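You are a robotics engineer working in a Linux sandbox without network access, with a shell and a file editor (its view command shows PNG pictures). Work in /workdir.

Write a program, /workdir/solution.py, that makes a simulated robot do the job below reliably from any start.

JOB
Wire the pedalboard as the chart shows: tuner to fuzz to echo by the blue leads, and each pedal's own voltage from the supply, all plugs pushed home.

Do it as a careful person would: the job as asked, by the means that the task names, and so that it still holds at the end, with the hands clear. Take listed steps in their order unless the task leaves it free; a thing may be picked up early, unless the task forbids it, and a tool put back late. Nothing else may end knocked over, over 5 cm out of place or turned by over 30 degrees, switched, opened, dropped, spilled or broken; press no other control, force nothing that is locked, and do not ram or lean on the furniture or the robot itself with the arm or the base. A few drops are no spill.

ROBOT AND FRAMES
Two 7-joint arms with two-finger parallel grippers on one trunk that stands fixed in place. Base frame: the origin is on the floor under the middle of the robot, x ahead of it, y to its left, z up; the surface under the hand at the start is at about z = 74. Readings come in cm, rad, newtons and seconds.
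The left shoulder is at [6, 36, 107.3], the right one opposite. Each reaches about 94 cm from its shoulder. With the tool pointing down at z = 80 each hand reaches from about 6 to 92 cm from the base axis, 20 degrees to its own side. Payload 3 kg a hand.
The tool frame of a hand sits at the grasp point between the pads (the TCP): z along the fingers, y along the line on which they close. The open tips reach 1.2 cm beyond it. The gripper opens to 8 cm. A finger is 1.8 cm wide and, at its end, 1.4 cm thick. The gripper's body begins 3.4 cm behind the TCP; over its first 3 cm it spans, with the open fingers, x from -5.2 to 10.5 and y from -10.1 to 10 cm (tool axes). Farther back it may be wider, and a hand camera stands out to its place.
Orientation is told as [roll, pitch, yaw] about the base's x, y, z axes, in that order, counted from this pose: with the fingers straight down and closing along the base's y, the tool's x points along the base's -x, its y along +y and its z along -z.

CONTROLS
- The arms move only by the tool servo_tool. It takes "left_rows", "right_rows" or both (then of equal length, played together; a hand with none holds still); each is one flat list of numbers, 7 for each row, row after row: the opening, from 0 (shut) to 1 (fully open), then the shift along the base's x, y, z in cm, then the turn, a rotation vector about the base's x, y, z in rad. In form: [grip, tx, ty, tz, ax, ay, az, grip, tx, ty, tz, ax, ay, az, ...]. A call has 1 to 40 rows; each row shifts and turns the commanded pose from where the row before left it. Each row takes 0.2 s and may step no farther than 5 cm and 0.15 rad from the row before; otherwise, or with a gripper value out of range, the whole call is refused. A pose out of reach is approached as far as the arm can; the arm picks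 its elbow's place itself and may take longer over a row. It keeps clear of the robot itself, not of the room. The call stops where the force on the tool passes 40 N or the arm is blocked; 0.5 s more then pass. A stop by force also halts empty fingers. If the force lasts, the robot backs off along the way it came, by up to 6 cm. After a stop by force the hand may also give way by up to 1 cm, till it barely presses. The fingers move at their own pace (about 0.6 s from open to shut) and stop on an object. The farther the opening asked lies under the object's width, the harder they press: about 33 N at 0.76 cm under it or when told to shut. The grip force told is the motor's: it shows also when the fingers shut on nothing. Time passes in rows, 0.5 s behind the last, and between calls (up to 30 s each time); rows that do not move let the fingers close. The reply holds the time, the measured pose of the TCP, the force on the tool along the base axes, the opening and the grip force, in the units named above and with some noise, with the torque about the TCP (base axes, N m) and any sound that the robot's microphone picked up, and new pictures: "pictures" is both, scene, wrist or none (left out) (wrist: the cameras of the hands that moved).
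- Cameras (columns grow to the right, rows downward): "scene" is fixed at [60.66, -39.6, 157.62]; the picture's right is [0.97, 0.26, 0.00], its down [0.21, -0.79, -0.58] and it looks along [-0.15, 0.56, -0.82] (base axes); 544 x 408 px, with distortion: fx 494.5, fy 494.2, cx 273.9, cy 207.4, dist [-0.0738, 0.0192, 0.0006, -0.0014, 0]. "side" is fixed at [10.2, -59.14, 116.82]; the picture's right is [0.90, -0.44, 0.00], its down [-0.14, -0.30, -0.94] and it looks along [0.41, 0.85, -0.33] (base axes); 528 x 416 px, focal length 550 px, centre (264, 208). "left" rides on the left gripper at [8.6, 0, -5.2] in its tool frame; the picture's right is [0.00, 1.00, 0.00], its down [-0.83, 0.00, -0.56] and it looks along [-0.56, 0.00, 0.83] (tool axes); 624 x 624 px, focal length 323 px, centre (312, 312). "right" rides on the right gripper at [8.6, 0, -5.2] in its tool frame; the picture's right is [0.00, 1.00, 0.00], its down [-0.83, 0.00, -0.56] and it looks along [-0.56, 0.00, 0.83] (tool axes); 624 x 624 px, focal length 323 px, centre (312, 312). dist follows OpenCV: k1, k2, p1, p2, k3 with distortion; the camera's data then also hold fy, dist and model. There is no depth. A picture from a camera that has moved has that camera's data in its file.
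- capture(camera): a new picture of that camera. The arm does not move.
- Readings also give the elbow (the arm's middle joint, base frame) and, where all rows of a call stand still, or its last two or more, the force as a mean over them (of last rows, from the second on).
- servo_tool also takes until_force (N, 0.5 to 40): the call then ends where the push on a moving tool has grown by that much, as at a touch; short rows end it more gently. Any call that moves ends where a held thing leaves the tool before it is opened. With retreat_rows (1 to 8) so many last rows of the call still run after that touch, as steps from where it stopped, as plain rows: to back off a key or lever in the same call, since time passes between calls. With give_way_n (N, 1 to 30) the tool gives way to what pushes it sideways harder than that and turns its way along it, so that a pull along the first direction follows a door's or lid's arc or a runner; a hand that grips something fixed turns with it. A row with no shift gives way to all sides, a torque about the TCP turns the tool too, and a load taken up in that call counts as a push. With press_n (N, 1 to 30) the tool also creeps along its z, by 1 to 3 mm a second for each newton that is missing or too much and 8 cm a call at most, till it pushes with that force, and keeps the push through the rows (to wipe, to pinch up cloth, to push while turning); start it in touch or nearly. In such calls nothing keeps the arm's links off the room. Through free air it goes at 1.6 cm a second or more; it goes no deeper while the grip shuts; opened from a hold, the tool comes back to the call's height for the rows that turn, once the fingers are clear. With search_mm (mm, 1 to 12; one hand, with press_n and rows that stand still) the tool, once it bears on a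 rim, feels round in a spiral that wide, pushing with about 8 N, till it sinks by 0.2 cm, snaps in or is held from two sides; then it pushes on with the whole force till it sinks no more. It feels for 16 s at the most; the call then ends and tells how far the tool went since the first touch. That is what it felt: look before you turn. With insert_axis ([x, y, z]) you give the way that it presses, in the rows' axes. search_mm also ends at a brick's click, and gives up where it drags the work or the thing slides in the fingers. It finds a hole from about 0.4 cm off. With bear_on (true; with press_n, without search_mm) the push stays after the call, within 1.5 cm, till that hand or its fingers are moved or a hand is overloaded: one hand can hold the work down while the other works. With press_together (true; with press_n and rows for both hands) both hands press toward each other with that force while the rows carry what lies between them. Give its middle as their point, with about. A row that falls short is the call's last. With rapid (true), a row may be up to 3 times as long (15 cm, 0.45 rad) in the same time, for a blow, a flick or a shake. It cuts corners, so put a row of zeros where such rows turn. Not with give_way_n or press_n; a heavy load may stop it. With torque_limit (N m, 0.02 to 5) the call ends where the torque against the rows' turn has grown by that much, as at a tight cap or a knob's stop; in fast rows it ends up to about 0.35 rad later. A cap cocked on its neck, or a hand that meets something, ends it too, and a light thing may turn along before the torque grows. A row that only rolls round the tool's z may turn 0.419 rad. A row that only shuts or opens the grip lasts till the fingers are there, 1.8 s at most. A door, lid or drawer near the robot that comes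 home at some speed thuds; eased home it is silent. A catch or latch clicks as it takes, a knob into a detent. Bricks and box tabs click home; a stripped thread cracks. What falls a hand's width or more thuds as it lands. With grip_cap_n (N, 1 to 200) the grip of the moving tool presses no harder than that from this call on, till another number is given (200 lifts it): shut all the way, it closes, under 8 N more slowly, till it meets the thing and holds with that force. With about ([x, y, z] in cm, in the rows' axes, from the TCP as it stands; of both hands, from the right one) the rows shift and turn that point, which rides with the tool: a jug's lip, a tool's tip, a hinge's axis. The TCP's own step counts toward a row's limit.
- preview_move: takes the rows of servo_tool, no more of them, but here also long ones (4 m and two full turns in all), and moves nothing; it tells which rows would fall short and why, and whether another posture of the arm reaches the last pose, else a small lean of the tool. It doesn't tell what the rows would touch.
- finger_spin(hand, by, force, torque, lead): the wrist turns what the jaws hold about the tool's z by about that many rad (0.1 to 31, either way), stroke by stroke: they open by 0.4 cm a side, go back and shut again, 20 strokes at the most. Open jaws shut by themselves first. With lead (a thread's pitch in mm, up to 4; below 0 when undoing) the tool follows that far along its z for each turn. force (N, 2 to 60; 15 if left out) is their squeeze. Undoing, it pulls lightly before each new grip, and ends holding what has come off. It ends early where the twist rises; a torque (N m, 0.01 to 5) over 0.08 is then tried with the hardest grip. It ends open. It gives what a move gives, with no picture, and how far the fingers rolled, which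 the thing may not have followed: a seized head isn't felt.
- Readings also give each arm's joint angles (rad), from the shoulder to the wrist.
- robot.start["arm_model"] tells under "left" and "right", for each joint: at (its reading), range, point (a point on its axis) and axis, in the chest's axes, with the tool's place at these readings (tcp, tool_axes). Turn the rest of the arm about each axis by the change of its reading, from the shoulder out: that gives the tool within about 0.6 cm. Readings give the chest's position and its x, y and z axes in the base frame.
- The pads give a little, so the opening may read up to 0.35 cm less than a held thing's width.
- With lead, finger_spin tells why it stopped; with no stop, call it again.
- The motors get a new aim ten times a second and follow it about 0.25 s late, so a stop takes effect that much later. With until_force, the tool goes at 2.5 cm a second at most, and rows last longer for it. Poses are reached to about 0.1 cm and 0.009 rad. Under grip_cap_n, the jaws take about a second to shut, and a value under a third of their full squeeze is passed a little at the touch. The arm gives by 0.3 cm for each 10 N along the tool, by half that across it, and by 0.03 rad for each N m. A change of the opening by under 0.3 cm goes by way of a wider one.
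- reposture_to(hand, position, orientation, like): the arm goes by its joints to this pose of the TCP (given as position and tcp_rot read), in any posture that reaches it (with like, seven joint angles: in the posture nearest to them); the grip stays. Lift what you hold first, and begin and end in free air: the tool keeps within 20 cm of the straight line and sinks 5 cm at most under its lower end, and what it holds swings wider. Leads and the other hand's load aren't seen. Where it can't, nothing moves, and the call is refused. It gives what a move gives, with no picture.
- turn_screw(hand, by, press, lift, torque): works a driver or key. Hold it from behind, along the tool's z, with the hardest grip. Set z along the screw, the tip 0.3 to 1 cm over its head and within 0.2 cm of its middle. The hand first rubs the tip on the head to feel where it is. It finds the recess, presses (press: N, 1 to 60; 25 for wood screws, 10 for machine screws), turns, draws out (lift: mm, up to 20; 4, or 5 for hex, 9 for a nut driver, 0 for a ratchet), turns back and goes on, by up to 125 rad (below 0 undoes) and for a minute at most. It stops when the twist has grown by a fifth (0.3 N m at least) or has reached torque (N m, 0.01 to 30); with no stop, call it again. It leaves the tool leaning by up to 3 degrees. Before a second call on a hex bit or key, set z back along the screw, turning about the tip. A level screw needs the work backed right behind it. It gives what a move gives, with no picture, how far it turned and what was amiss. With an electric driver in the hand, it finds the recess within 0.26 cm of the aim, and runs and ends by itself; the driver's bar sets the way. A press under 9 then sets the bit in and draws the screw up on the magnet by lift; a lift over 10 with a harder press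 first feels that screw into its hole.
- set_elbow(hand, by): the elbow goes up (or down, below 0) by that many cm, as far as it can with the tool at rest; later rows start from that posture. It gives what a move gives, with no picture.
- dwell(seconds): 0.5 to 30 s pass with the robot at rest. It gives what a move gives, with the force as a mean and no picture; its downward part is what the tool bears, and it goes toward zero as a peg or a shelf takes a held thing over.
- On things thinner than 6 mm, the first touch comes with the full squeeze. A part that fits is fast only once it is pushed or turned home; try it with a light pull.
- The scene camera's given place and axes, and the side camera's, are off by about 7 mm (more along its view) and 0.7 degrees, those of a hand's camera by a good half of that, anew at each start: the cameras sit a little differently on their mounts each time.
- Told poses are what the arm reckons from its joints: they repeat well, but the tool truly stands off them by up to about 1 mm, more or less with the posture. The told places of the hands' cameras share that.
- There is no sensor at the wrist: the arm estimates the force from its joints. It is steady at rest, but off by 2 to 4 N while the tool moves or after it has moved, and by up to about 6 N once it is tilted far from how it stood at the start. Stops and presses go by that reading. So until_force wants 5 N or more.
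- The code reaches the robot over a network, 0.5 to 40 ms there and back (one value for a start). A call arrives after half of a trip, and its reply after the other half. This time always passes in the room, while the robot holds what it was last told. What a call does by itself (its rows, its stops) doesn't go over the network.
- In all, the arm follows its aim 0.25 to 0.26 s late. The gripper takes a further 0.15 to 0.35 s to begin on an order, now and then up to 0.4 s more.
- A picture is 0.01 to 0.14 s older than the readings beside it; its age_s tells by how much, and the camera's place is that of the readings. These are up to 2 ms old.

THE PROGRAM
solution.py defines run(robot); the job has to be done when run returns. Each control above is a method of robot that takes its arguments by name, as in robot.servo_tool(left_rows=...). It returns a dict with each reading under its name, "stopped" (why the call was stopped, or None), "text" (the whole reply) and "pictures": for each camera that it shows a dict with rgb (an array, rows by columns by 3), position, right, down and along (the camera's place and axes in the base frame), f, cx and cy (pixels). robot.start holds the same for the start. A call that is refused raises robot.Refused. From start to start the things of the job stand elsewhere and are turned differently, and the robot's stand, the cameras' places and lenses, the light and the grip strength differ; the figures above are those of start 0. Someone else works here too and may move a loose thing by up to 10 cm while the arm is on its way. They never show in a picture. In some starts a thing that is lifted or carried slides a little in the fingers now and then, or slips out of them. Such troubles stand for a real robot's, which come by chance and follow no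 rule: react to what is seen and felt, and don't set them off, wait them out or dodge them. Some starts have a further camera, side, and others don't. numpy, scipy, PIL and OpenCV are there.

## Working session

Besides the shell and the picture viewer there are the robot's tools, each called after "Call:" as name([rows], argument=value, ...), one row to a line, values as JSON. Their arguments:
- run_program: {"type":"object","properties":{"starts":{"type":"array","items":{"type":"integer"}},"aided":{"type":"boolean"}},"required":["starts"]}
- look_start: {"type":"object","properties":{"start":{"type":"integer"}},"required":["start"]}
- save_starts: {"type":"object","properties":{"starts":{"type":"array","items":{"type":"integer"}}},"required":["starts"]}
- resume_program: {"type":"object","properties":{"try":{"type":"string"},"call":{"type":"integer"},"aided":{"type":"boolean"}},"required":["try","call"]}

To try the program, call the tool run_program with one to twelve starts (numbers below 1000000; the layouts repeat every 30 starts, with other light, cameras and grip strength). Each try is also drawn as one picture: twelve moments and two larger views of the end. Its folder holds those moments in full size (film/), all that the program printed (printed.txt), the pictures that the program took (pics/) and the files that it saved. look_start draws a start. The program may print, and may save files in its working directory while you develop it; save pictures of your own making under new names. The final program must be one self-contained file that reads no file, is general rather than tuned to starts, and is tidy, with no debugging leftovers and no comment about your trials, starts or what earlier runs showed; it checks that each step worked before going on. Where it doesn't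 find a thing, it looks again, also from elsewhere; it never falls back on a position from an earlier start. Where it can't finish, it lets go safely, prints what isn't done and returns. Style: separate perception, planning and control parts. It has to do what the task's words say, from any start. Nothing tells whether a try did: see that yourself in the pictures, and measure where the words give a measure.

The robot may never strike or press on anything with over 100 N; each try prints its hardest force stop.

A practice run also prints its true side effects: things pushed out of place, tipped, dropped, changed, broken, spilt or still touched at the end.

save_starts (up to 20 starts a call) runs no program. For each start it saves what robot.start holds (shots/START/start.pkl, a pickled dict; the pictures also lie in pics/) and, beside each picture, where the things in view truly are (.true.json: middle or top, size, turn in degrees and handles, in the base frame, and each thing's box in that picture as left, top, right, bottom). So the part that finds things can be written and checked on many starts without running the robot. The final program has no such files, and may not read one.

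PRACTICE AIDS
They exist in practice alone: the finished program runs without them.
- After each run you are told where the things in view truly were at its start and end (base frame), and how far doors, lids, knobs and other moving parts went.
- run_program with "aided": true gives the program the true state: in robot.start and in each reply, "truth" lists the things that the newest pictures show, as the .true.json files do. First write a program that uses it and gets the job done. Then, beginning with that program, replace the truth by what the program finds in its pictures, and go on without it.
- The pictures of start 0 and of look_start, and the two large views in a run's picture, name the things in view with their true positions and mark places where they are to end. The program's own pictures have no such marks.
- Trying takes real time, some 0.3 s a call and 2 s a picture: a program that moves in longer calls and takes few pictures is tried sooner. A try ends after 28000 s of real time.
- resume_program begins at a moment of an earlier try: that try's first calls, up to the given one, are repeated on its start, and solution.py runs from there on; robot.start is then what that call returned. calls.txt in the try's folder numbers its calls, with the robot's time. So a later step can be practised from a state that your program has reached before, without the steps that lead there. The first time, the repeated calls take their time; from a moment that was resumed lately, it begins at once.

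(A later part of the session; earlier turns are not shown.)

```bash
cd /workdir && ls && wc -l src/*.py && cat dev.py devkit.py build.py
```

```text
ba.py
ba2.py
build.py
coarse.py
data.py
dev.py
dev_survey.py
devkit.py
ev.py
explore_lib.py
firsts.py
kin_test.py
lib.py
pics
plot_layouts.py
rect.py
rect2.py
rp.py
runs
shots
show.py
solution.py
src
start0
t1.py
t10.py
t11.py
t12.py
t13.py
t2.py
t3.py
t4.py
t5.py
t6.py
t7.py
t8.py
t9.py
tmp
tools.py
tr.py
v.py
x_common.py
x_data.py
x_pow.py
  132 src/a_facts.py
  163 src/b_board.py
  301 src/c_table.py
  117 src/d_outline.py
   87 src/e_kinematics.py
  151 src/f_grasp.py
  111 src/f_moves.py
  208 src/f_outlook.py
   89 src/g_arm.py
  444 src/h_job.py
 1803 total
MOST_TROUBLES=6
class _Enough(BaseException): pass
def run(robot):
    import builtins
    robot=Recorder(robot); job=Job(robot); t0=_time.time(); n=[0]
    def log(*a):
        text=' '.join(map(str,a)); robot.note(text,filled=[s.name for s in job.filled],board=job.board and (job.board.origin,job.board.yaw))
        if text.startswith('  push True'): return
        for x,y in (('Taking a ',''),(' plug to ','>'),(' with the ',' '),(' hand.',''),('the force on the tool changed by as much as was asked','touch')): text=text.replace(x,y)
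        builtins.print('%.0f'%job.readings['t'],text[:110],flush=True)
        n[0]+=text.startswith(('Trouble','Laying','Drawing')) or 'better' in text
        if n[0]>MOST_TROUBLES: raise _Enough()
    globals()['print']=log
    try: job.run()
    except _Enough: pass
    finally:
        job.robot.note('end',board=(job.board.origin,job.board.yaw),mounts=(job.left.mount,job.right.mount))
        builtins.print('real %.0f cpu %.0f'%(_time.time()-t0,_time.process_time()),{k:int(v) for k,v in robot.real.items()},len(job.filled))
# dev only: records every reply for replay
import pickle as _pickle, time as _time
class Recorder:
    def __init__(self, robot):
        self._r=robot; self.real={}; self.start=robot.start; self.Refused=robot.Refused
        self._f=open('rec.pkl','wb'); _pickle.dump(('start',{},dict(robot.start)),self._f); self._f.flush()
    def note(self,name,**k):
        _pickle.dump(('note:'+name,k,None),self._f); self._f.flush()
    def __getattr__(self,name):
        def call(**k):
            t=_time.time()
            try: r=getattr(self._r,name)(**k)
            except self._r.Refused as e:
                _pickle.dump((name,k,{'refused':str(e)}),self._f); self._f.flush(); raise
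            self.real[name]=self.real.get(name,0)+_time.time()-t; r=dict(r,real=_time.time()-t)
            _pickle.dump((name,k,dict(r)),self._f); self._f.flush(); return r
        return call
import sys,glob
parts=[open(f).read().strip('\n') for f in sorted(glob.glob('/workdir/src/*.py'))]
text='\n\n\n'.join(parts)+'\n'
open('/workdir/lib.py','w').write(text)
if len(sys.argv)>1 and sys.argv[1]!='final':
    text+='\n\n'+open('/workdir/devkit.py').read()+'\n\n'+open('/workdir/'+sys.argv[1]).read()
if len(sys.argv)>1: open('/workdir/solution.py','w').write(text)
```

```bash
cd /workdir && cat src/h_job.py
```

```text
# ======================================================================================
# Control: the job
# ======================================================================================

class Job:
    MOST_STEPS = 40
    SURVEYS = ((0.0, 12.0), (14.0, 14.0), (-14.0, 14.0))
    PROUD = 0.27                  # a plug that stands out so much farther than its neighbours is not home

    def __init__(self, robot):
        self.robot, self.readings, self.sounds = robot, dict(robot.start), set()
        self.left, self.right = (Arm(robot, side, self.readings, self.sounds) for side in ("left", "right"))
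        self.arm = self.left
        self.board = self.room = None
        self.board_doubted = False
        self.filled = set()       # sockets with a plug in them
        self.unsure = {}          # of these, the ones whose plug may not be home, and by how much
        self.strangers = []       # the loose plugs that are of the kind of the lead in work, but not its own
        self.memory = Memory()
        self.landing = None, 0.0  # the socket and the side of the latest landing
        self.troubles = 0
        self.put_back = None      # where the plug in the hand may be laid down

    def run(self):
        for _ in range(self.MOST_STEPS):
            try:
                if self.next_step():
                    print("The pedalboard is wired.")
                    return
            except (Trouble, self.robot.Refused) as trouble:
                print("Trouble:", trouble)
                self.troubles += 1
                self.let_go()
        undone = [f"{left.name} to {right.name}" for left, right in self.open_wires()]
        undone += [f"pushing home the plug in {socket.name}" for socket in self.unsure]
        print("Not done:", ", ".join(undone) or "the last check that all plugs are home")

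    def next_step(self):
        """Do the next piece of the work; returns whether the job is done."""
        begun = [wire for wire in self.open_wires() if self.filled.intersection(wire)]
        if self.room is None:
            self.find_board()
        elif "pop" in self.sounds:
            print("A plug was heard to come out.")
            self.sounds.clear()
            self.inspect()
        elif self.unsure:
            self.reseat(*self.unsure.popitem())
        elif begun:
            self.finish_wire(begun[0])
        elif self.open_wires():
            self.begin_wire()
        elif self.inspect():
            self.arm.park()
            return True
        return False

    def open_wires(self):
        return [wire for wire in CHART if not self.filled.issuperset(wire)]

    # ---- Looking ----

    def use(self, arm):
        if arm is not self.arm:
            self.arm.park()
            self.arm = arm
        if not arm.calibrated:
            self.calibrate()

    def overlook(self, side, out):
        self.arm.asked_opening = FULL_OPENING
        self.arm.travel(Pose(self.board.point(side, out, TABLE + 27.0), self.board.yaw, -0.15))
        return self.arm.look()

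    def find_board(self):
        """Find the board, at first roughly and then by its sockets, and map the table around it."""
        self.right.park()
        self.board = search_board([View(picture) for picture in self.robot.start["pictures"].values()])
        for x, y in ((45, 20), (55, 5), (60, 28), (45, -10)):
            if self.board is None:
                self.left.travel(Pose(np.array([x, y, HANG_HEIGHT]), 0.0))
                scene = View(self.robot.capture(camera="scene")["pictures"]["scene"])
                self.board = search_board([self.left.look(), scene])
        if self.board is None:
            raise Trouble("the pedalboard is nowhere to be seen")
        views = [self.overlook(side, 12.0) for side in (12.0, 0.0, -12.0)]
        self.board = search_board(views) or self.board
        self.calibrate()
        self.room = Room([view.with_mount(self.left.mount) for view in views], self.board)

    def calibrate(self):
        """Look at the sockets from several sides, to learn how the hand's camera sits."""
        arm, board, views = self.arm, self.board, []
        stands = [(-13, 13, 15, 0.45, 0.25), (-3, 13, 14, -0.4, 0.25), (0, 8, 12, 0, 0),
                  (3, 13, 14, 0.4, 0.25), (13, 13, 15, -0.45, 0.25)]
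        if arm is self.right:
            stands = [(-24, 13, 15, 0.5, 0.25), (-18, 9, 13, 0.0, 0.1), (-12, 13, 14, -0.3, 0.25),
                      (-12, 12, 13, 0.5, 0.25), (-6, 12, 14, 0.1, 0.25)]
        for side, out, height, turn, tilt in stands:
            pose = Pose(board.point(side, out, TABLE + height), board.yaw + turn, tilt)
            if arm.reaches(pose):
                arm.travel(pose)
                views.append(arm.look())
        doubt = [1.0, 1.0, 0.05, 0.05] if arm is self.left else [0.1, 0.1, 0.05, 0.004]
        empty = [socket for socket in SOCKETS.values() if socket not in self.filled]
        board, mount, agreeing = fit_sockets(views, board, empty, arm.mount, doubt,
                                             [0.4, 0.4, 0.5, 0.008, 0.008, 0.008], 1.0)
        if len(agreeing) < 4:
            raise Trouble(f"the {arm.side} camera does not find the sockets")
        arm.mount, arm.calibrated = mount, True
        if arm is self.left:
            self.board = board

    def check_board(self, view):
        """Find the board anew if this overview shows it elsewhere; returns an overview to go by."""
        rough = search_board([view])
        if rough and (np.linalg.norm(rough.origin - self.board.origin) > 2.0 or abs(rough.yaw - self.board.yaw) > 0.08):
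            print("The board has moved.")
            self.board = rough
        elif not self.board_doubted:
            return view
        self.board_doubted = False
        self.calibrate()
        return self.overlook(*self.SURVEYS[0])

    def scene(self, view, around, margin, least=LIKELY_PLUG):
        ground = Ground(view, self.board, Grid.around(around.reshape(-1, 3), margin, 10))
        plugs = [plug for kind in (PATCH, POWER) for plug in find_plugs(ground, self.room, kind, least)]
        return Scene(self.board, self.room, ground, plugs, frozenset(self.filled))

    def surveys(self):
        """Scenes of the whole table, each from another stand."""
        self.use(self.left)
        for side, out in self.SURVEYS:
            view = self.check_board(self.overlook(side + 3.0 * np.sin(2.0 * self.troubles), out))
            yield self.scene(view, self.board.point([-38, 38], [[0], [30]], 0), 1.0)

    def loose_leads(self, scene):
        return [lead for kind in {wire[0].kind for wire in CHART if wire not in scene.wires}
                for lead in find_loose_leads(scene.ground, scene.plugs_of(kind))]

    def watch(self, socket):
        """A view of the plug in this socket from above."""
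        poses = [watch_pose(self.board, socket)]
        self.use(self.left if self.left.reaches(*poses) else self.right)
        self.arm.asked_opening = FULL_OPENING
        self.arm.travel(*poses)
        return self.arm.look()

    def inspect(self):
        """Look at every plug from close by; returns whether all are home."""
        sockets = sorted(self.filled, key=lambda socket: -socket.side)
        views = {socket: self.watch(socket) for socket in sockets}
        gaps = {socket: seat_gap([views[near] for near in sockets if abs(near.side - socket.side) < 6.0],
                                 self.board, socket) for socket in sockets}
        print("  seats", np.round([gaps[socket] for socket in sockets], 2))
        for socket, gap in gaps.items():
            around = sorted(sockets, key=lambda other: abs(other.side - socket.side))[1:4]
            if gap - min(np.median([gaps[other] for other in around] or 0.0), 0.3) > self.PROUD:
                self.unsure[socket] = gap
        return not self.unsure

    # ---- Choosing what to do next ----

    def choose(self, options, arms=None):
        """Of (cost, grasp, move) options the cheapest that an arm can do, as (arm, grasp, move); or None."""
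        price = cache(self.memory.price)
        ranked = sorted(((cost + price(grasp) + 0.8 * (arm is self.right), arm, grasp, move)
                         for cost, grasp, move in options if price(grasp) < FAIR_GRASP + 1.5
                         for arm in arms or (self.left, self.right)), key=lambda option: option[0])
        failures = Counter()
        for _, arm, grasp, move in ranked:
            if failures[arm, grasp] < 6 and failures[arm, move] < 6:
                poses = move.poses(self.board, grasp.pose)
                if not arm.reaches(*poses[:2]):
                    failures[arm, grasp] += 6
                elif arm.reaches(*poses):
                    return arm, grasp, move
                elif not any(arm.kinematics.too_far(pose) for pose in poses):
                    failures.update([(arm, grasp), (arm, move)])
        return None

    def begin_wire(self):
        sights = []
        for scene in self.surveys():
            leads = self.loose_leads(scene)
            sights.append((sum(len(lead.plugs) == 2 for lead in leads), scene, leads))
            if sights[-1][0] >= len(self.open_wires()):
                break
        _, scene, leads = max(sights, key=lambda sight: sight[0])
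        outlook = Outlook(scene, leads, self.memory)
        choice = self.choose(outlook.moves(desperate=False)) or self.choose(outlook.moves(desperate=True))
        if choice is None:
            raise Trouble("no loose lead can be taken")
        arm, grasp, move = choice
        if isinstance(move, Haul):
            return self.haul(arm, grasp, move)
        self.strangers = [plug for lead in leads if move.plug not in lead.plugs and len(lead.plugs) == 2
                          for plug in lead.plugs if plug.kind is move.plug.kind]
        return self.carry(scene, arm, grasp, move)

    def finish_wire(self, wire):
        done, socket = sorted(wire, key=lambda socket: socket not in self.filled)
        last = sum(other[0].kind is socket.kind for other in self.open_wires()) == 1
        for scene in self.surveys():
            lead = find_other_end(scene.ground, scene.plugs_of(socket.kind), seated_plug(self.board, done),
                                  None if last else self.strangers)
            if lead:
                move = Carry(lead.plugs[0], socket)
                choice = self.choose((0.0, grasp, move) for grasp in plug_grasps(scene, move.plug))
                if choice:
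                    return self.carry(scene, *choice)
                break
        self.memory.landings.append(self.landing)
        leads = [other for other in self.loose_leads(scene) if len(other.plugs) == 2]
        outlook = Outlook(replace(scene, filled=scene.filled - {done}), leads, self.memory)
        choice = self.choose(outlook.withdrawals(wire, done))
        if choice is None:
            raise Trouble(f"the other plug of the lead in {done.name} cannot be taken")
        return self.lay_again(done, *choice)

    # ---- Handling ----

    def carry(self, scene, arm, grasp, move):
        """Look at a plug from close by, take it, and put it into its socket or lay it down elsewhere."""
        goal = move.socket.name if move.socket else "a better place"
        print(f"Taking a {move.plug.kind.name} plug to {goal} with the {arm.side} hand.")
        poses = move.poses(self.board, grasp.pose)
        overhead = (poses[0].shifted(ahead * heading(grasp.pose.yaw)) for ahead in (5.0, 2.5, 0.0))
        overhead = next((pose for pose in overhead
                         if scene.clearance(pose, grasp.opening) > 0 and arm.reaches(pose, *poses)), poses[0])
        self.approach(arm, grasp, (overhead, *poses))

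        scene = self.scene(arm.look(), move.plug.middle, 9.0, least=0.5)
        plug = next((plug for plug in scene.plugs if plug.same_as(move.plug)), None)
        move = replace(move, plug=plug)
        choice = plug and self.choose(((0.7 * abs(other.pose.yaw - grasp.pose.yaw), other, move)
                                       for other in plug_grasps(scene, plug)), [arm])
        self.memory.mishaps.append((choice[1] if choice else grasp).pose)
        if not choice:
            raise Trouble("there is no room for the fingers" if plug else "the plug is not where it was seen")
        arm.prepare(*move.poses(self.board, choice[1].pose))
        pose = self.take(choice[1])
        self.back_out(scene, plug.kind)
        self.deliver(move, Hold.of(plug, pose))
        self.memory.mishaps.pop()

    def lay_again(self, socket, arm, grasp, move):
        """Pull a lead's only plug out again and let the lead down anew, as its other plug cannot be taken."""
        print(f"Laying the lead in {socket.name} again with the {arm.side} hand.")
        self.approach(arm, grasp, move.poses(self.board, grasp.pose))
        hold = Hold.of(move.plug, self.take(grasp))
        self.draw_out(socket)
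        self.deliver(move, hold)

    def reseat(self, socket, gap):
        """Push home a plug that stands out of its socket by about `gap`; if it does not snap, put it in anew."""
        view = self.watch(socket)
        gap = seat_gap([view], self.board, socket, gap)
        if gap == np.inf:
            self.filled.remove(socket)
            raise Trouble(f"the plug has come out of {socket.name}")
        shift = gap * heading(self.board.yaw)
        plug = seated_plug(self.board, socket)
        plug = replace(plug, middle=plug.middle - shift)
        choice = self.choose((0.0, socket_grasp(plug, tilt), Haul(shift)) for tilt in (0.0, 0.2))
        if choice is None:
            raise Trouble(f"the plug in {socket.name} is out of reach")
        arm, grasp, push = choice
        print(f"Pushing the plug in {socket.name} home with the {arm.side} hand.")
        self.approach(arm, grasp, push.poses(self.board, grasp.pose))
        pose = self.take(grasp)
        if self.push(pose.shifted(shift), plug.kind, search=False):
            return self.release(socket)
        self.draw_out(socket)
        return self.plug_in(socket, Hold.of(plug, pose))

    def haul(self, arm, grasp, haul):
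        print(f"Drawing a lead into the open with the {arm.side} hand.")
        self.memory.shuffles += 1
        self.approach(arm, grasp, haul.poses(self.board, grasp.pose))
        self.memory.mishaps.append(grasp.pose)
        pose = self.take(grasp).shifted(1.2 * UP)
        arm.try_move(pose, pose.shifted(haul.shift), speed=2.5, until_force=12.0)
        self.open_and_rise()

    def approach(self, arm, grasp, poses):
        self.use(arm)
        arm.asked_opening = grasp.opening
        arm.prepare(*poses)
        arm.move(poses[0])

    def take(self, grasp):
        """Go down on a thing and shut the fingers; returns the pose in which they hold it."""
        arm, height = self.arm, grasp.pose.position[2]
        arm.asked_opening = grasp.opening
        arm.move(grasp.pose.at_height(FREE_HEIGHT), grasp.pose.at_height(max(TABLE + 6.0, height + 2.5)))
        if arm.try_move(grasp.pose, speed=2.5, eased=True, until_force=8.0):
            if arm.pose.position[2] > height + max(grasp.width / 2 - 0.1, 0.15):
                raise Trouble("something is in the way of the fingers")
            arm.try_move(arm.pose.shifted(0.08 * UP))
        arm.set_opening(0.0)
        opening = arm.opening
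        if not grasp.width - 0.3 < opening < grasp.width + 0.12:
            arm.set_opening(grasp.opening)
            raise Trouble(f"the fingers shut to {opening:.2f} cm, not to {grasp.width:.2f} cm")
        self.put_back = arm.pose if height < PEDAL_BOTTOM else None
        return arm.pose

    def back_out(self, scene, kind):
        """Draw the held plug backward, so that it comes out from under any cord before it is lifted."""
        arm = self.arm
        poses = (arm.pose.shifted(0.2 * UP - share * (kind.tip - kind.hold + 0.3) * heading(arm.pose.yaw))
                 for share in (1.0, 0.6))
        pose = next((pose for pose in poses if scene.clearance(pose, arm.opening) > 0.3), None)
        if pose:
            arm.try_move(arm.pose.shifted(0.2 * UP), pose, speed=2.5, until_force=8.0)

    def draw_out(self, socket):
        arm = self.arm
        if arm.try_move(arm.pose.shifted(-(socket.kind.tip + 1.0) * heading(arm.pose.yaw)), speed=2.5, until_force=30.0):
            self.unsure[socket] = 0.5
            raise Trouble(f"the plug does not come out of {socket.name}")
        self.filled.remove(socket)
        self.sounds.clear()
        self.put_back = Landing(socket.side, 0).laid(self.board, arm.pose.tilt)

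    def deliver(self, move, hold):
        """Carry the held plug where it is to go. Near plugged leads, feel for a snag while lifting."""
        arm, start = self.arm, self.arm.pose
        up, down = move.route(self.board, start)
        if not any(self.filled.issuperset(wire) for wire in CHART):
            arm.move(*up, speed=12.0)
        elif arm.try_move(*up, speed=2.5, until_force=9.0):
            raise Trouble("the lead is caught or has slipped out")
        if move.landing is None:
            arm.move(*down, speed=12.0)
        else:
            self.put_back = move.landing.laid(self.board, start.tilt)
            self.landing = move.socket, move.landing.side
            arm.move(down[0], speed=14.0, turn_rate=0.6, eased=True)
            arm.move(down[1], speed=10.0)
        if move.socket is None:
            self.memory.shuffles += 1
            self.put_down()
        else:
            self.plug_in(move.socket, hold)
            self.memory.shuffles *= move.landing is not None

    def sight(self, socket, hold):
        """Look over the held plug at its socket; returns how the plug is held and where the board truly is."""
        arm = self.arm
        for lower in (0.0, 0.9):
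            arm.move(ready_pose(self.board, socket, hold.tilt).shifted(-lower * UP), speed=10.0)
            view = View(arm.look().picture, arm.mount)
            hold, match = measure_hold(view, arm.pose, hold)
            print("  hold", np.round([*hold.middle, hold.tilt, match], 2)) if match < 0.3 or lower else 0
            if match < 0.25 or not -0.25 < hold.tilt < 0.5:
                raise Trouble("the plug does not sit well in the fingers")
            tip = arm.pose.position + arm.pose.axes @ hold.middle + socket.kind.tip * heading(self.board.yaw)
            hidden = view.cast(tip, self.board.origin[2] - 0.9)
            board, _, agreeing = fit_sockets([view], self.board, [socket], arm.mount,
                                             [0.2, 0.2, 0.2, 0.001], [0] * 6, 0.7)
            if agreeing and (lower or self.board.local(hidden)[1] > 1.0):
                return hold, board
        self.board_doubted = True
        raise Trouble(f"{socket.name} is not where it was")

    def plug_in(self, socket, hold):
        """Put the held plug into a socket. Only its snap tells that it is home."""
        arm, kind = self.arm, socket.kind
        for attempt in range(3):
            hold, board = self.sight(socket, hold)
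            above, lined_up, home = way_in(board, socket, hold)
            short = -finger_room(board, home)
            if short > 0.4 * (kind.tip - kind.seated):
                raise Trouble("the plug has slid too far back in the fingers")
            arm.move(above, lined_up, speed=8.0)
            snapped = self.push(home, kind, search=attempt > 0)
            gap = (home.position - arm.pose.position) @ heading(board.yaw)
            print("  push", snapped, round(gap, 2), round(short, 2))
            if snapped:
                return self.release(socket)
            if short > -0.2 and abs(gap - short) < 0.4:
                self.unsure[socket] = gap
                return self.release(socket)
            arm.move(lined_up, above, speed=5.0)
        raise Trouble(f"the plug does not go into {socket.name}")

    def push(self, home, kind, search):
        """Push the lined-up plug in, as far as the fingers allow; returns whether it snapped home.

        A plug that has gone in askew is set straight by a little lowering or raising of the hand.
        """
        arm, ahead = self.arm, heading(home.yaw)
        deepest = home.shifted(min(1.3, finger_room(self.board, home) + 0.5) * ahead)
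        self.sounds.discard("snap")
        if search:
            arm.send([[0.0] * 6] * 5, press_n=kind.push - 2, search_mm=4, insert_axis=ahead.tolist())
        else:
            arm.try_move(deepest, speed=1.5, until_force=kind.push)
        start = arm.pose
        for rise in (-0.3, 0.3):
            if "snap" not in self.sounds:
                eased = start.shifted(rise * UP - 0.25 * ahead)
                further = max((deepest.position - eased.position) @ ahead, 0.3)
                arm.try_move(eased, eased.shifted(further * ahead), speed=1.5, until_force=kind.push)
                print("  rock", rise, "snap" in self.sounds)
        return "snap" in self.sounds

    def release(self, socket):
        self.filled.add(socket)
        self.put_back = None
        self.open_and_rise()

    def put_down(self):
        arm, place = self.arm, self.put_back
        self.put_back = None
        arm.try_move(place.at_height(np.clip(arm.pose.position[2], TABLE + 7.0, FREE_HEIGHT)),
                     place.at_height(TABLE + 5.0), speed=10.0)
        arm.try_move(place.shifted(0.15 * UP), speed=2.5, eased=True, until_force=7.0)
        self.open_and_rise()

    def open_and_rise(self):
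        arm = self.arm
        if arm.asked_opening == 0.0:
            arm.set_opening(arm.opening + 0.9)
        for height, speed in ((FREE_HEIGHT, 10.0), (SHED_HEIGHT, 15.0)):
            pose = arm.pose.at_height(height)
            if arm.pose.position[2] < height - 0.5 and (height == FREE_HEIGHT or self.filled and arm.reaches(pose)):
                arm.travel(pose, speed) if height > FREE_HEIGHT else arm.move(pose, speed=speed)

    def let_go(self):
        """Lay down what the hand holds, and rise."""
        try:
            if self.put_back and self.arm.asked_opening == 0.0 and self.arm.opening > 0.2:
                self.put_down()
            self.open_and_rise()
        except (Trouble, self.robot.Refused) as trouble:
            print("Trouble while letting go:", trouble)


def run(robot):
    Job(robot).run()
```

```bash
cd /workdir && cat src/f_outlook.py src/f_moves.py
```

```text
# ======================================================================================
# Planning: the order of the work
# ======================================================================================

LAY_COST, HAUL_COST, TRAP_COST, COVERED_COST, HARDEST = 1.6, 2.0, 2.5, 6.0, 4.5
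SLOTS = (-22.0, -16.0, -5.0, 7.0, 14.0, 20.0, 25.0)      # where along the board leads may be laid down
SCATTER = box_points([-1.5, 0.0, 1.5], [-1.5, 0.0, 1.5], 0.0)


def first_socket(wire, bend):
    """The socket to fill first, so that the other plug comes to lie toward its own."""
    return wire[1] if bend > 0 else wire[0]


def order_cost(wire, wired):
    """The cost of taking a wire before its turn. In the chart's order the loops leave the most room."""
    return 0.4 * len(set(CHART[:CHART.index(wire)]) - wired)


class Memory:
    """What has been tried, so that it is not tried the same way again."""

    def __init__(self):
        self.mishaps = []         # the poses of grasps that came to nothing
        self.landings = []        # (socket, side) of landings after which the other plug could not be taken
        self.shuffles = 0         # moves since the last finished wire that only shifted a lead

    def price(self, grasp):
        return grasp.cost + sum(0.7 + 1.3 * (abs(pose.yaw - grasp.pose.yaw) < 0.25) for pose in self.mishaps
                                if np.linalg.norm(pose.position - grasp.pose.position) < 1.5)

    def failed_landings(self, socket):
        return [side for first, side in self.landings if first is socket]


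class Outlook:
    """Weighs the next moves by how hard they leave the rest of the job.

    A plug is hard to take among the raised cords of finished wires, and a lead should not be lifted
    from under a wire or another lead. So it may pay to lay a lead aside first.
    """

    def __init__(self, scene, leads, memory):
        self.scene, self.board, self.wired = scene, scene.board, scene.wires
        self.leads, self.memory = frozenset(leads), memory
        self.slots = {laid_lead(self.board, kind, side): side for kind in (PATCH, POWER) for side in SLOTS
                      if scene.clearance(Landing(side, 0).laid(self.board, 0.0), 8.0) > 0.3}
        for name in ("room_cost", "loop_cost", "crowd_cost", "resting_plug", "resting_cost", "landings",
                     "trap_cost", "touches", "cover_cost", "remainder"):
            setattr(self, name, cache(getattr(self, name)))

    # ---- How hard a plug is to take; its place is known to within `doubt` times SCATTER ----

    def room_cost(self, plug, doubt):
        place = plug.point(plug.kind.hold) * [1, 1, 0] + (TABLE + FINGER_REACH) * UP
        slant = next((abs(slant) for slant, tilt in product((0.0, -0.45, 0.45, -0.85, 0.85), (0.0, 0.26))
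                      if self.scene.clearance(Pose(place, plug.yaw + slant, tilt), 3.0) > 0.35), 2.0)
        return 1.8 * slant ** 2 + max(2.0 + 3.0 * doubt - self.scene.room.to_edge(plug.middle), 0)

    def loop_cost(self, plug, doubt, wire):
        side, out = self.board.local(plug.point([[plug.kind.hold], [plug.kind.boot]]) + doubt * SCATTER)
        outside = outside_loop(wire, side, out)
        return (np.interp(abs(outside), [1.8, 3.5], [4.5, 0.0]) * np.interp(out, [12.0, 17.0], [1.0, 0.5])
                + (1.0 + 2.0 * doubt) * (outside < 0)).mean()

    def crowd_cost(self, plug, doubt, lead):
        kind, own = plug.kind, plug in lead.plugs
        places = plug.point(kind.hold) + (0.0 if own else doubt) * SCATTER
        cords = 0.0 if own else np.interp(lead.gap(places) - kind.radius, [1.0, 2.2], [1.0, 0.0])
        plugs = sum(np.interp(other.gap(places) - kind.radius, [1.2, 1.7, 2.3], [HARDEST, 1.2, 0.0])
                    for other in lead.plugs if other is not plug)
        return np.mean(cords * (0.8 if kind is PATCH else 1.4) + plugs)

    def spot_cost(self, plug, doubt, wired, leads):
        return (self.room_cost(plug, doubt) + sum(self.loop_cost(plug, doubt, wire) for wire in wired)
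                + sum(self.crowd_cost(plug, doubt, lead) for lead in leads))

    def spot_costs(self, lead, wired, others):
        doubt = 0.0 if lead in self.leads else 0.7
        return [self.spot_cost(plug, doubt, wired, (lead, *others)) for plug in lead.plugs]

    # ---- How hard a lead is to lift and to let down ----

    def trap_cost(self, lead, wire):
        outside = outside_loop(wire, *self.board.local(np.insert(lead.spine, 2, 0.0, axis=1)))
        return np.interp(outside.min(), [-1.5, 1.0], [TRAP_COST, 0.0])

    def touches(self, lead, other):
        return other.gap(lead.spine).min() < (0.0 if {lead, other} <= self.leads else 1.0)

    def cover_cost(self, lead, other):
        if not self.touches(lead, other):
            return 0.0
        if not {lead, other} <= self.leads:
            return 0.5 if other in self.leads else COVERED_COST
        return COVERED_COST * (0.3 if lead.kind is other.kind else lies_under(self.scene.ground, lead, other))

    def lift_cost(self, lead, wired, others):
        return (sum(self.trap_cost(lead, wire) for wire in wired) + sum(self.cover_cost(lead, other) for other in others)
                + 5.0 * max(0.85 - lead.plugs[0].quality, 0))

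    def resting_plug(self, socket, offset):
        kind = socket.kind
        return Plug(kind, self.board.point(socket.side + offset, kind.rests, TABLE),
                    self.board.yaw + kind.splay * offset)

    def resting_cost(self, wire, offset, wired):
        socket = first_socket(wire, offset)
        side = socket.side + offset - np.sign(offset) * socket.kind.drift
        return (self.spot_cost(self.resting_plug(socket, offset), 1.0, wired, ()) + 0.12 * abs(abs(offset) - 13.5)
                + order_cost(wire, wired)
                + sum(0.6 + 1.2 * (abs(side - old) < 2.5) for old in self.memory.failed_landings(socket))), side

    def landings(self, wire, bend, wired, others):
        """Where to let down the lead for this wire: (cost, side), the best first."""
        options = []
        for offset in (9.0, 10.5, 12.0, 13.5, 15.0, 16.5, 18.0):
            cost, side = self.resting_cost(wire, bend * offset, wired)
            plug = self.resting_plug(first_socket(wire, bend), bend * offset)
            options.append((cost + sum(self.crowd_cost(plug, 1.0, other) for other in others), side))
        return sorted(options)

    def remainder(self, wired, leads, lays):
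        """The cost of the best way to wire these leads, laying at most so many of them aside."""
        totals = []
        for lead in leads:
            others = leads - {lead}
            wires = [wire for wire in CHART if wire not in wired and wire[0].kind is lead.kind]
            costs = [self.lift_cost(lead, wired, others) + min(spot, HARDEST)
                     for spot in self.spot_costs(lead, wired, others)]
            for wire in wires:
                totals.append(self.remainder(wired | {wire}, others, lays)
                              + min(cost + self.landings(wire, lead.bend(plug), wired, others)[0][0]
                                    for plug, cost in zip(lead.plugs, costs)))
            if wires and lays and lead in self.leads:
                totals += [min(costs) + LAY_COST + self.remainder(wired, others | {laid}, lays - 1)
                           for laid in self.slots if laid.kind is lead.kind
                           and not any(self.touches(laid, other) for other in others)
                           and not any(self.trap_cost(laid, wire) > 1.0 for wire in wired)]
        return min(totals, default=0.0)

    # ---- The next moves, each as (cost, grasp, move) ----

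    def carries(self, plug, grasps, cost, socket, side, bend):
        for lean in (0.0, 0.5):
            landing = Landing(side, bend, lean)
            end = landing.end(self.board, 0.0) if socket else landing.laid(self.board, 0.0)
            if self.scene.clearance(end, 3.0) > 0.8:
                carry = Carry(plug, socket, landing)
                yield from ((cost + 0.6 * lean, grasp, carry) for grasp in grasps)

    def beginnings(self, plug, grasps, bend, others, cost):
        """Ways to begin a wire with this plug."""
        for wire in CHART:
            if wire not in self.wired and wire[0].kind is plug.kind:
                later = self.remainder(self.wired | {wire}, others, 2)
                for landing_cost, side in self.landings(wire, bend, self.wired, others)[:4]:
                    yield from self.carries(plug, grasps, cost + landing_cost + later,
                                            first_socket(wire, bend), side, bend)

    def lays(self, plug, grasps, bend, others, cost):
        """Ways to lay a lead down anew by this plug."""
        for laid, side in self.slots.items():
            if laid.kind is plug.kind:
                later = self.remainder(self.wired, others | {laid}, 1)
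                yield from self.carries(plug, grasps, cost + LAY_COST + later, None, side, bend)

    def hauls(self, lead, others, cost):
        """Ways to draw a lead over the table, so that one of its plugs can be taken."""
        scene, fingers = self.scene, box_points(*[np.arange(-1.5, 1.6, 0.5)] * 2, 0.0)
        cost += (HAUL_COST + self.remainder(self.wired, self.leads, 2)
                 - min(*self.spot_costs(lead, self.wired, others), HARDEST))
        shifts = [length * heading(self.board.yaw + k * np.pi / 4) for length in (4.0, 8.0) for k in range(8)]
        for (place, grasps), shift in product(lead_grasps(scene, lead), shifts):
            moved, way = hauled_lead(lead, place, shift), np.linspace(0.2, 1, 5)[:, None] * shift
            grasps = [grasp for grasp in grasps if all(
                scene.clearance(grasp.pose.shifted(part + 0.6 * UP), grasp.opening) > 0.35 for part in way[::2])]
            ends = np.array([place + shift] + [plug.middle for plug in moved.plugs])
            if grasps and scene.room.to_edge(ends).min() > 2.5:
                swept = (place + way[:, None] + fingers).reshape(-1, 3)
                total = (cost + 4.0 * (scene.clutter(swept) * (lead.gap(swept) > 0.6)).mean()
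                         + scene.raised_cords(swept, None) + min(self.spot_costs(moved, self.wired, others))
                         + 0.1 * np.linalg.norm(shift) + 0.3 * max(shift @ heading(self.board.yaw), 0))
                yield from ((total, grasp, Haul(shift)) for grasp in grasps)

    def moves(self, desperate):
        """All ways to go on. Only a lead without a good grasp is hauled, unless there is no other way."""
        reluctance = 0.7 * max(self.memory.shuffles - 1, 0)
        for lead in self.leads:
            others, takable = self.leads - {lead}, False
            cost = self.lift_cost(lead, self.wired, others)
            for plug in lead.plugs:
                grasps = [grasp for grasp in plug_grasps(self.scene, plug) if self.memory.price(grasp) < FAIR_GRASP][:20]
                if grasps:
                    takable = True
                    yield from self.beginnings(plug, grasps, lead.bend(plug), others, cost)
                    yield from self.lays(plug, grasps, lead.bend(plug), others, cost + reluctance)
            if desperate or not takable:
                yield from self.hauls(lead, others, 0.5 * cost + reluctance)

    def withdrawals(self, wire, socket):
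        """Ways to go on by drawing out the only plug of this wire, which is in `socket`."""
        plug, bend = seated_plug(self.board, socket), 1 if socket is wire[1] else -1
        grasps = [socket_grasp(plug, tilt) for tilt in (0.0, 0.2)]
        yield from self.lays(plug, grasps, bend, self.leads, 0.0)
        if len(self.memory.failed_landings(socket)) < 2:
            yield from (option for option in self.beginnings(plug, grasps, bend, self.leads, 0.0)
                        if option[2].socket is socket)
# ======================================================================================
# Planning: the moves
# ======================================================================================

FREE_HEIGHT = TABLE + 13.0     # of the TCP: the hand passes over everything on the table
CARRY_HEIGHT = TABLE + 9.0
SHED_HEIGHT = TABLE + 22.0     # of the TCP: the loop of a finished wire cannot stay on a finger
HANG_HEIGHT = TABLE + 39.0     # of the TCP: a lead hangs clear of the table
LAID_OUT = 8.0                 # the plugs of a lead that is laid down lie so far from the board


def ready_pose(board, socket, tilt):
    """In front of a socket, where the hand's camera sees both it and the held plug."""
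    return Pose(board.point(socket.side, 12.5, TABLE + 6.3), board.yaw, tilt)


def watch_pose(board, socket):
    """Above a socket, where the hand's camera sees the plug in it."""
    return Pose(board.point(socket.side, 3.5, FREE_HEIGHT), board.yaw, 0.25)


def way_in(board, socket, hold):
    """The hand's poses: above the place before the socket, lined up before it, and home."""
    home = hold.pose_for(seated_plug(board, socket))
    lined_up = home.shifted(-(socket.kind.tip - socket.kind.seated + 0.9) * heading(board.yaw))
    return lined_up.shifted(2.0 * UP), lined_up, home


def finger_room(board, pose):
    """How far the fingers stay from the pedals' face."""
    return board.local(pose.position)[1] - FINGER_WIDTH / 2 - FINGER_REACH * np.sin(pose.tilt)


@dataclass(frozen=True, eq=False)
class Landing:
    """Lift a lead till it hangs, face the board and let it down at `side`. A leaning hand reaches farther.

    The cord keeps its bend, so the lower plug comes to lie on that side of the held one.
    """
    side: float
    bend: int
    lean: float = 0.0

    def route(self, board, start):
        """The poses on the way up, and those on the way down."""
        def hanging(side, out, yaw):
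            place = board.point(side, out, HANG_HEIGHT + 3.0 * self.lean) + (8.0 - 5.0 * self.lean) * heading(yaw)
            return Pose(place, yaw, max(start.tilt, self.lean))

        raised = start.at_height(CARRY_HEIGHT)
        lifted = hanging(np.clip(board.local(start.position)[0], -8.0, 8.0), 14.5, start.yaw)
        return ((raised, raised.toward(lifted, 0.75).at_height(TABLE + 22.0), lifted),
                (hanging(self.side, 13.0, board.yaw), self.end(board, start.tilt)))

    def end(self, board, tilt):
        return Pose(board.point(self.side, 10.0, TABLE + 7.0), board.yaw, tilt)

    def laid(self, board, tilt):
        """Where to put the held plug down beside the other one."""
        return Pose(board.point(self.side - 2.5 * self.bend, LAID_OUT + 1.0, TABLE + FINGER_REACH + 0.3 + tilt), board.yaw, tilt)


@dataclass(frozen=True, eq=False)
class Carry:
    """Take `plug` to `socket`, with its lead let down at `landing` first. Without a socket, lay it down there."""
    plug: Plug
    socket: Socket
    landing: Landing = None

    def route(self, board, start):
        """The poses on the way up, and those on the way down."""
        if self.landing:
            return self.landing.route(board, start)
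        return (start.at_height(FREE_HEIGHT),), (ready_pose(board, self.socket, start.tilt).at_height(FREE_HEIGHT),)

    def poses(self, board, pose):
        """Every pose on the way, from above the grasp at `pose` on."""
        up, down = self.route(board, pose)
        if self.socket is None:
            return pose.at_height(FREE_HEIGHT), pose, *up, *down, self.landing.laid(board, pose.tilt)
        home = way_in(board, self.socket, Hold.of(self.plug, pose))[-1]
        return pose.at_height(FREE_HEIGHT), pose, *up, *down, ready_pose(board, self.socket, pose.tilt), home


@dataclass(frozen=True, eq=False)
class Haul:
    """Draw a lead over the table."""
    shift: np.ndarray

    def poses(self, _, pose):
        return pose.at_height(FREE_HEIGHT), pose, pose.shifted(self.shift)


def laid_lead(board, kind, side):
    """A lead as it will lie when it has been laid down: a U with its plugs toward the board."""
    start = LAID_OUT - kind.boot
    leg, arc = np.arange(start, start + 13.0, 0.6), np.linspace(0, np.pi, 12)
    cord = board.point(side + 2.6 * np.r_[1 + 0 * leg, np.cos(arc), -1 + 0 * leg],
                       np.r_[leg, start + 13.0 + 2.6 * np.sin(arc), leg[::-1]], 0.0)
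    plugs = (Plug(kind, board.point(side + offset, LAID_OUT + 0.5, TABLE), board.yaw) for offset in (2.6, -2.6))
    return Lead(tuple(plugs), cord[:, :2])


def hauled_lead(lead, place, shift):
    """A lead as it will lie when it has been drawn by `shift` at `place`: it follows a pull, but hardly a push."""
    lever = place[:2] - lead.cord.mean(0)
    pulled = lever @ shift[:2] > 0.6 * np.linalg.norm(lever) * np.linalg.norm(shift)
    apart = 0.6 * abs(np.arange(len(lead.cord)) - np.linalg.norm(lead.cord - place[:2], axis=1).argmin())
    shares = np.interp(apart, [2.0, 16.0, CORD_LENGTH], [1.0, 0.75, 0.5] if pulled else [1.0, 0.2, 0.2])
    return Lead(tuple(replace(plug, middle=plug.middle + share * shift) for plug, share in zip(lead.plugs, shares[[0, -1]])),
                lead.cord + shares[:, None] * shift[:2])
```

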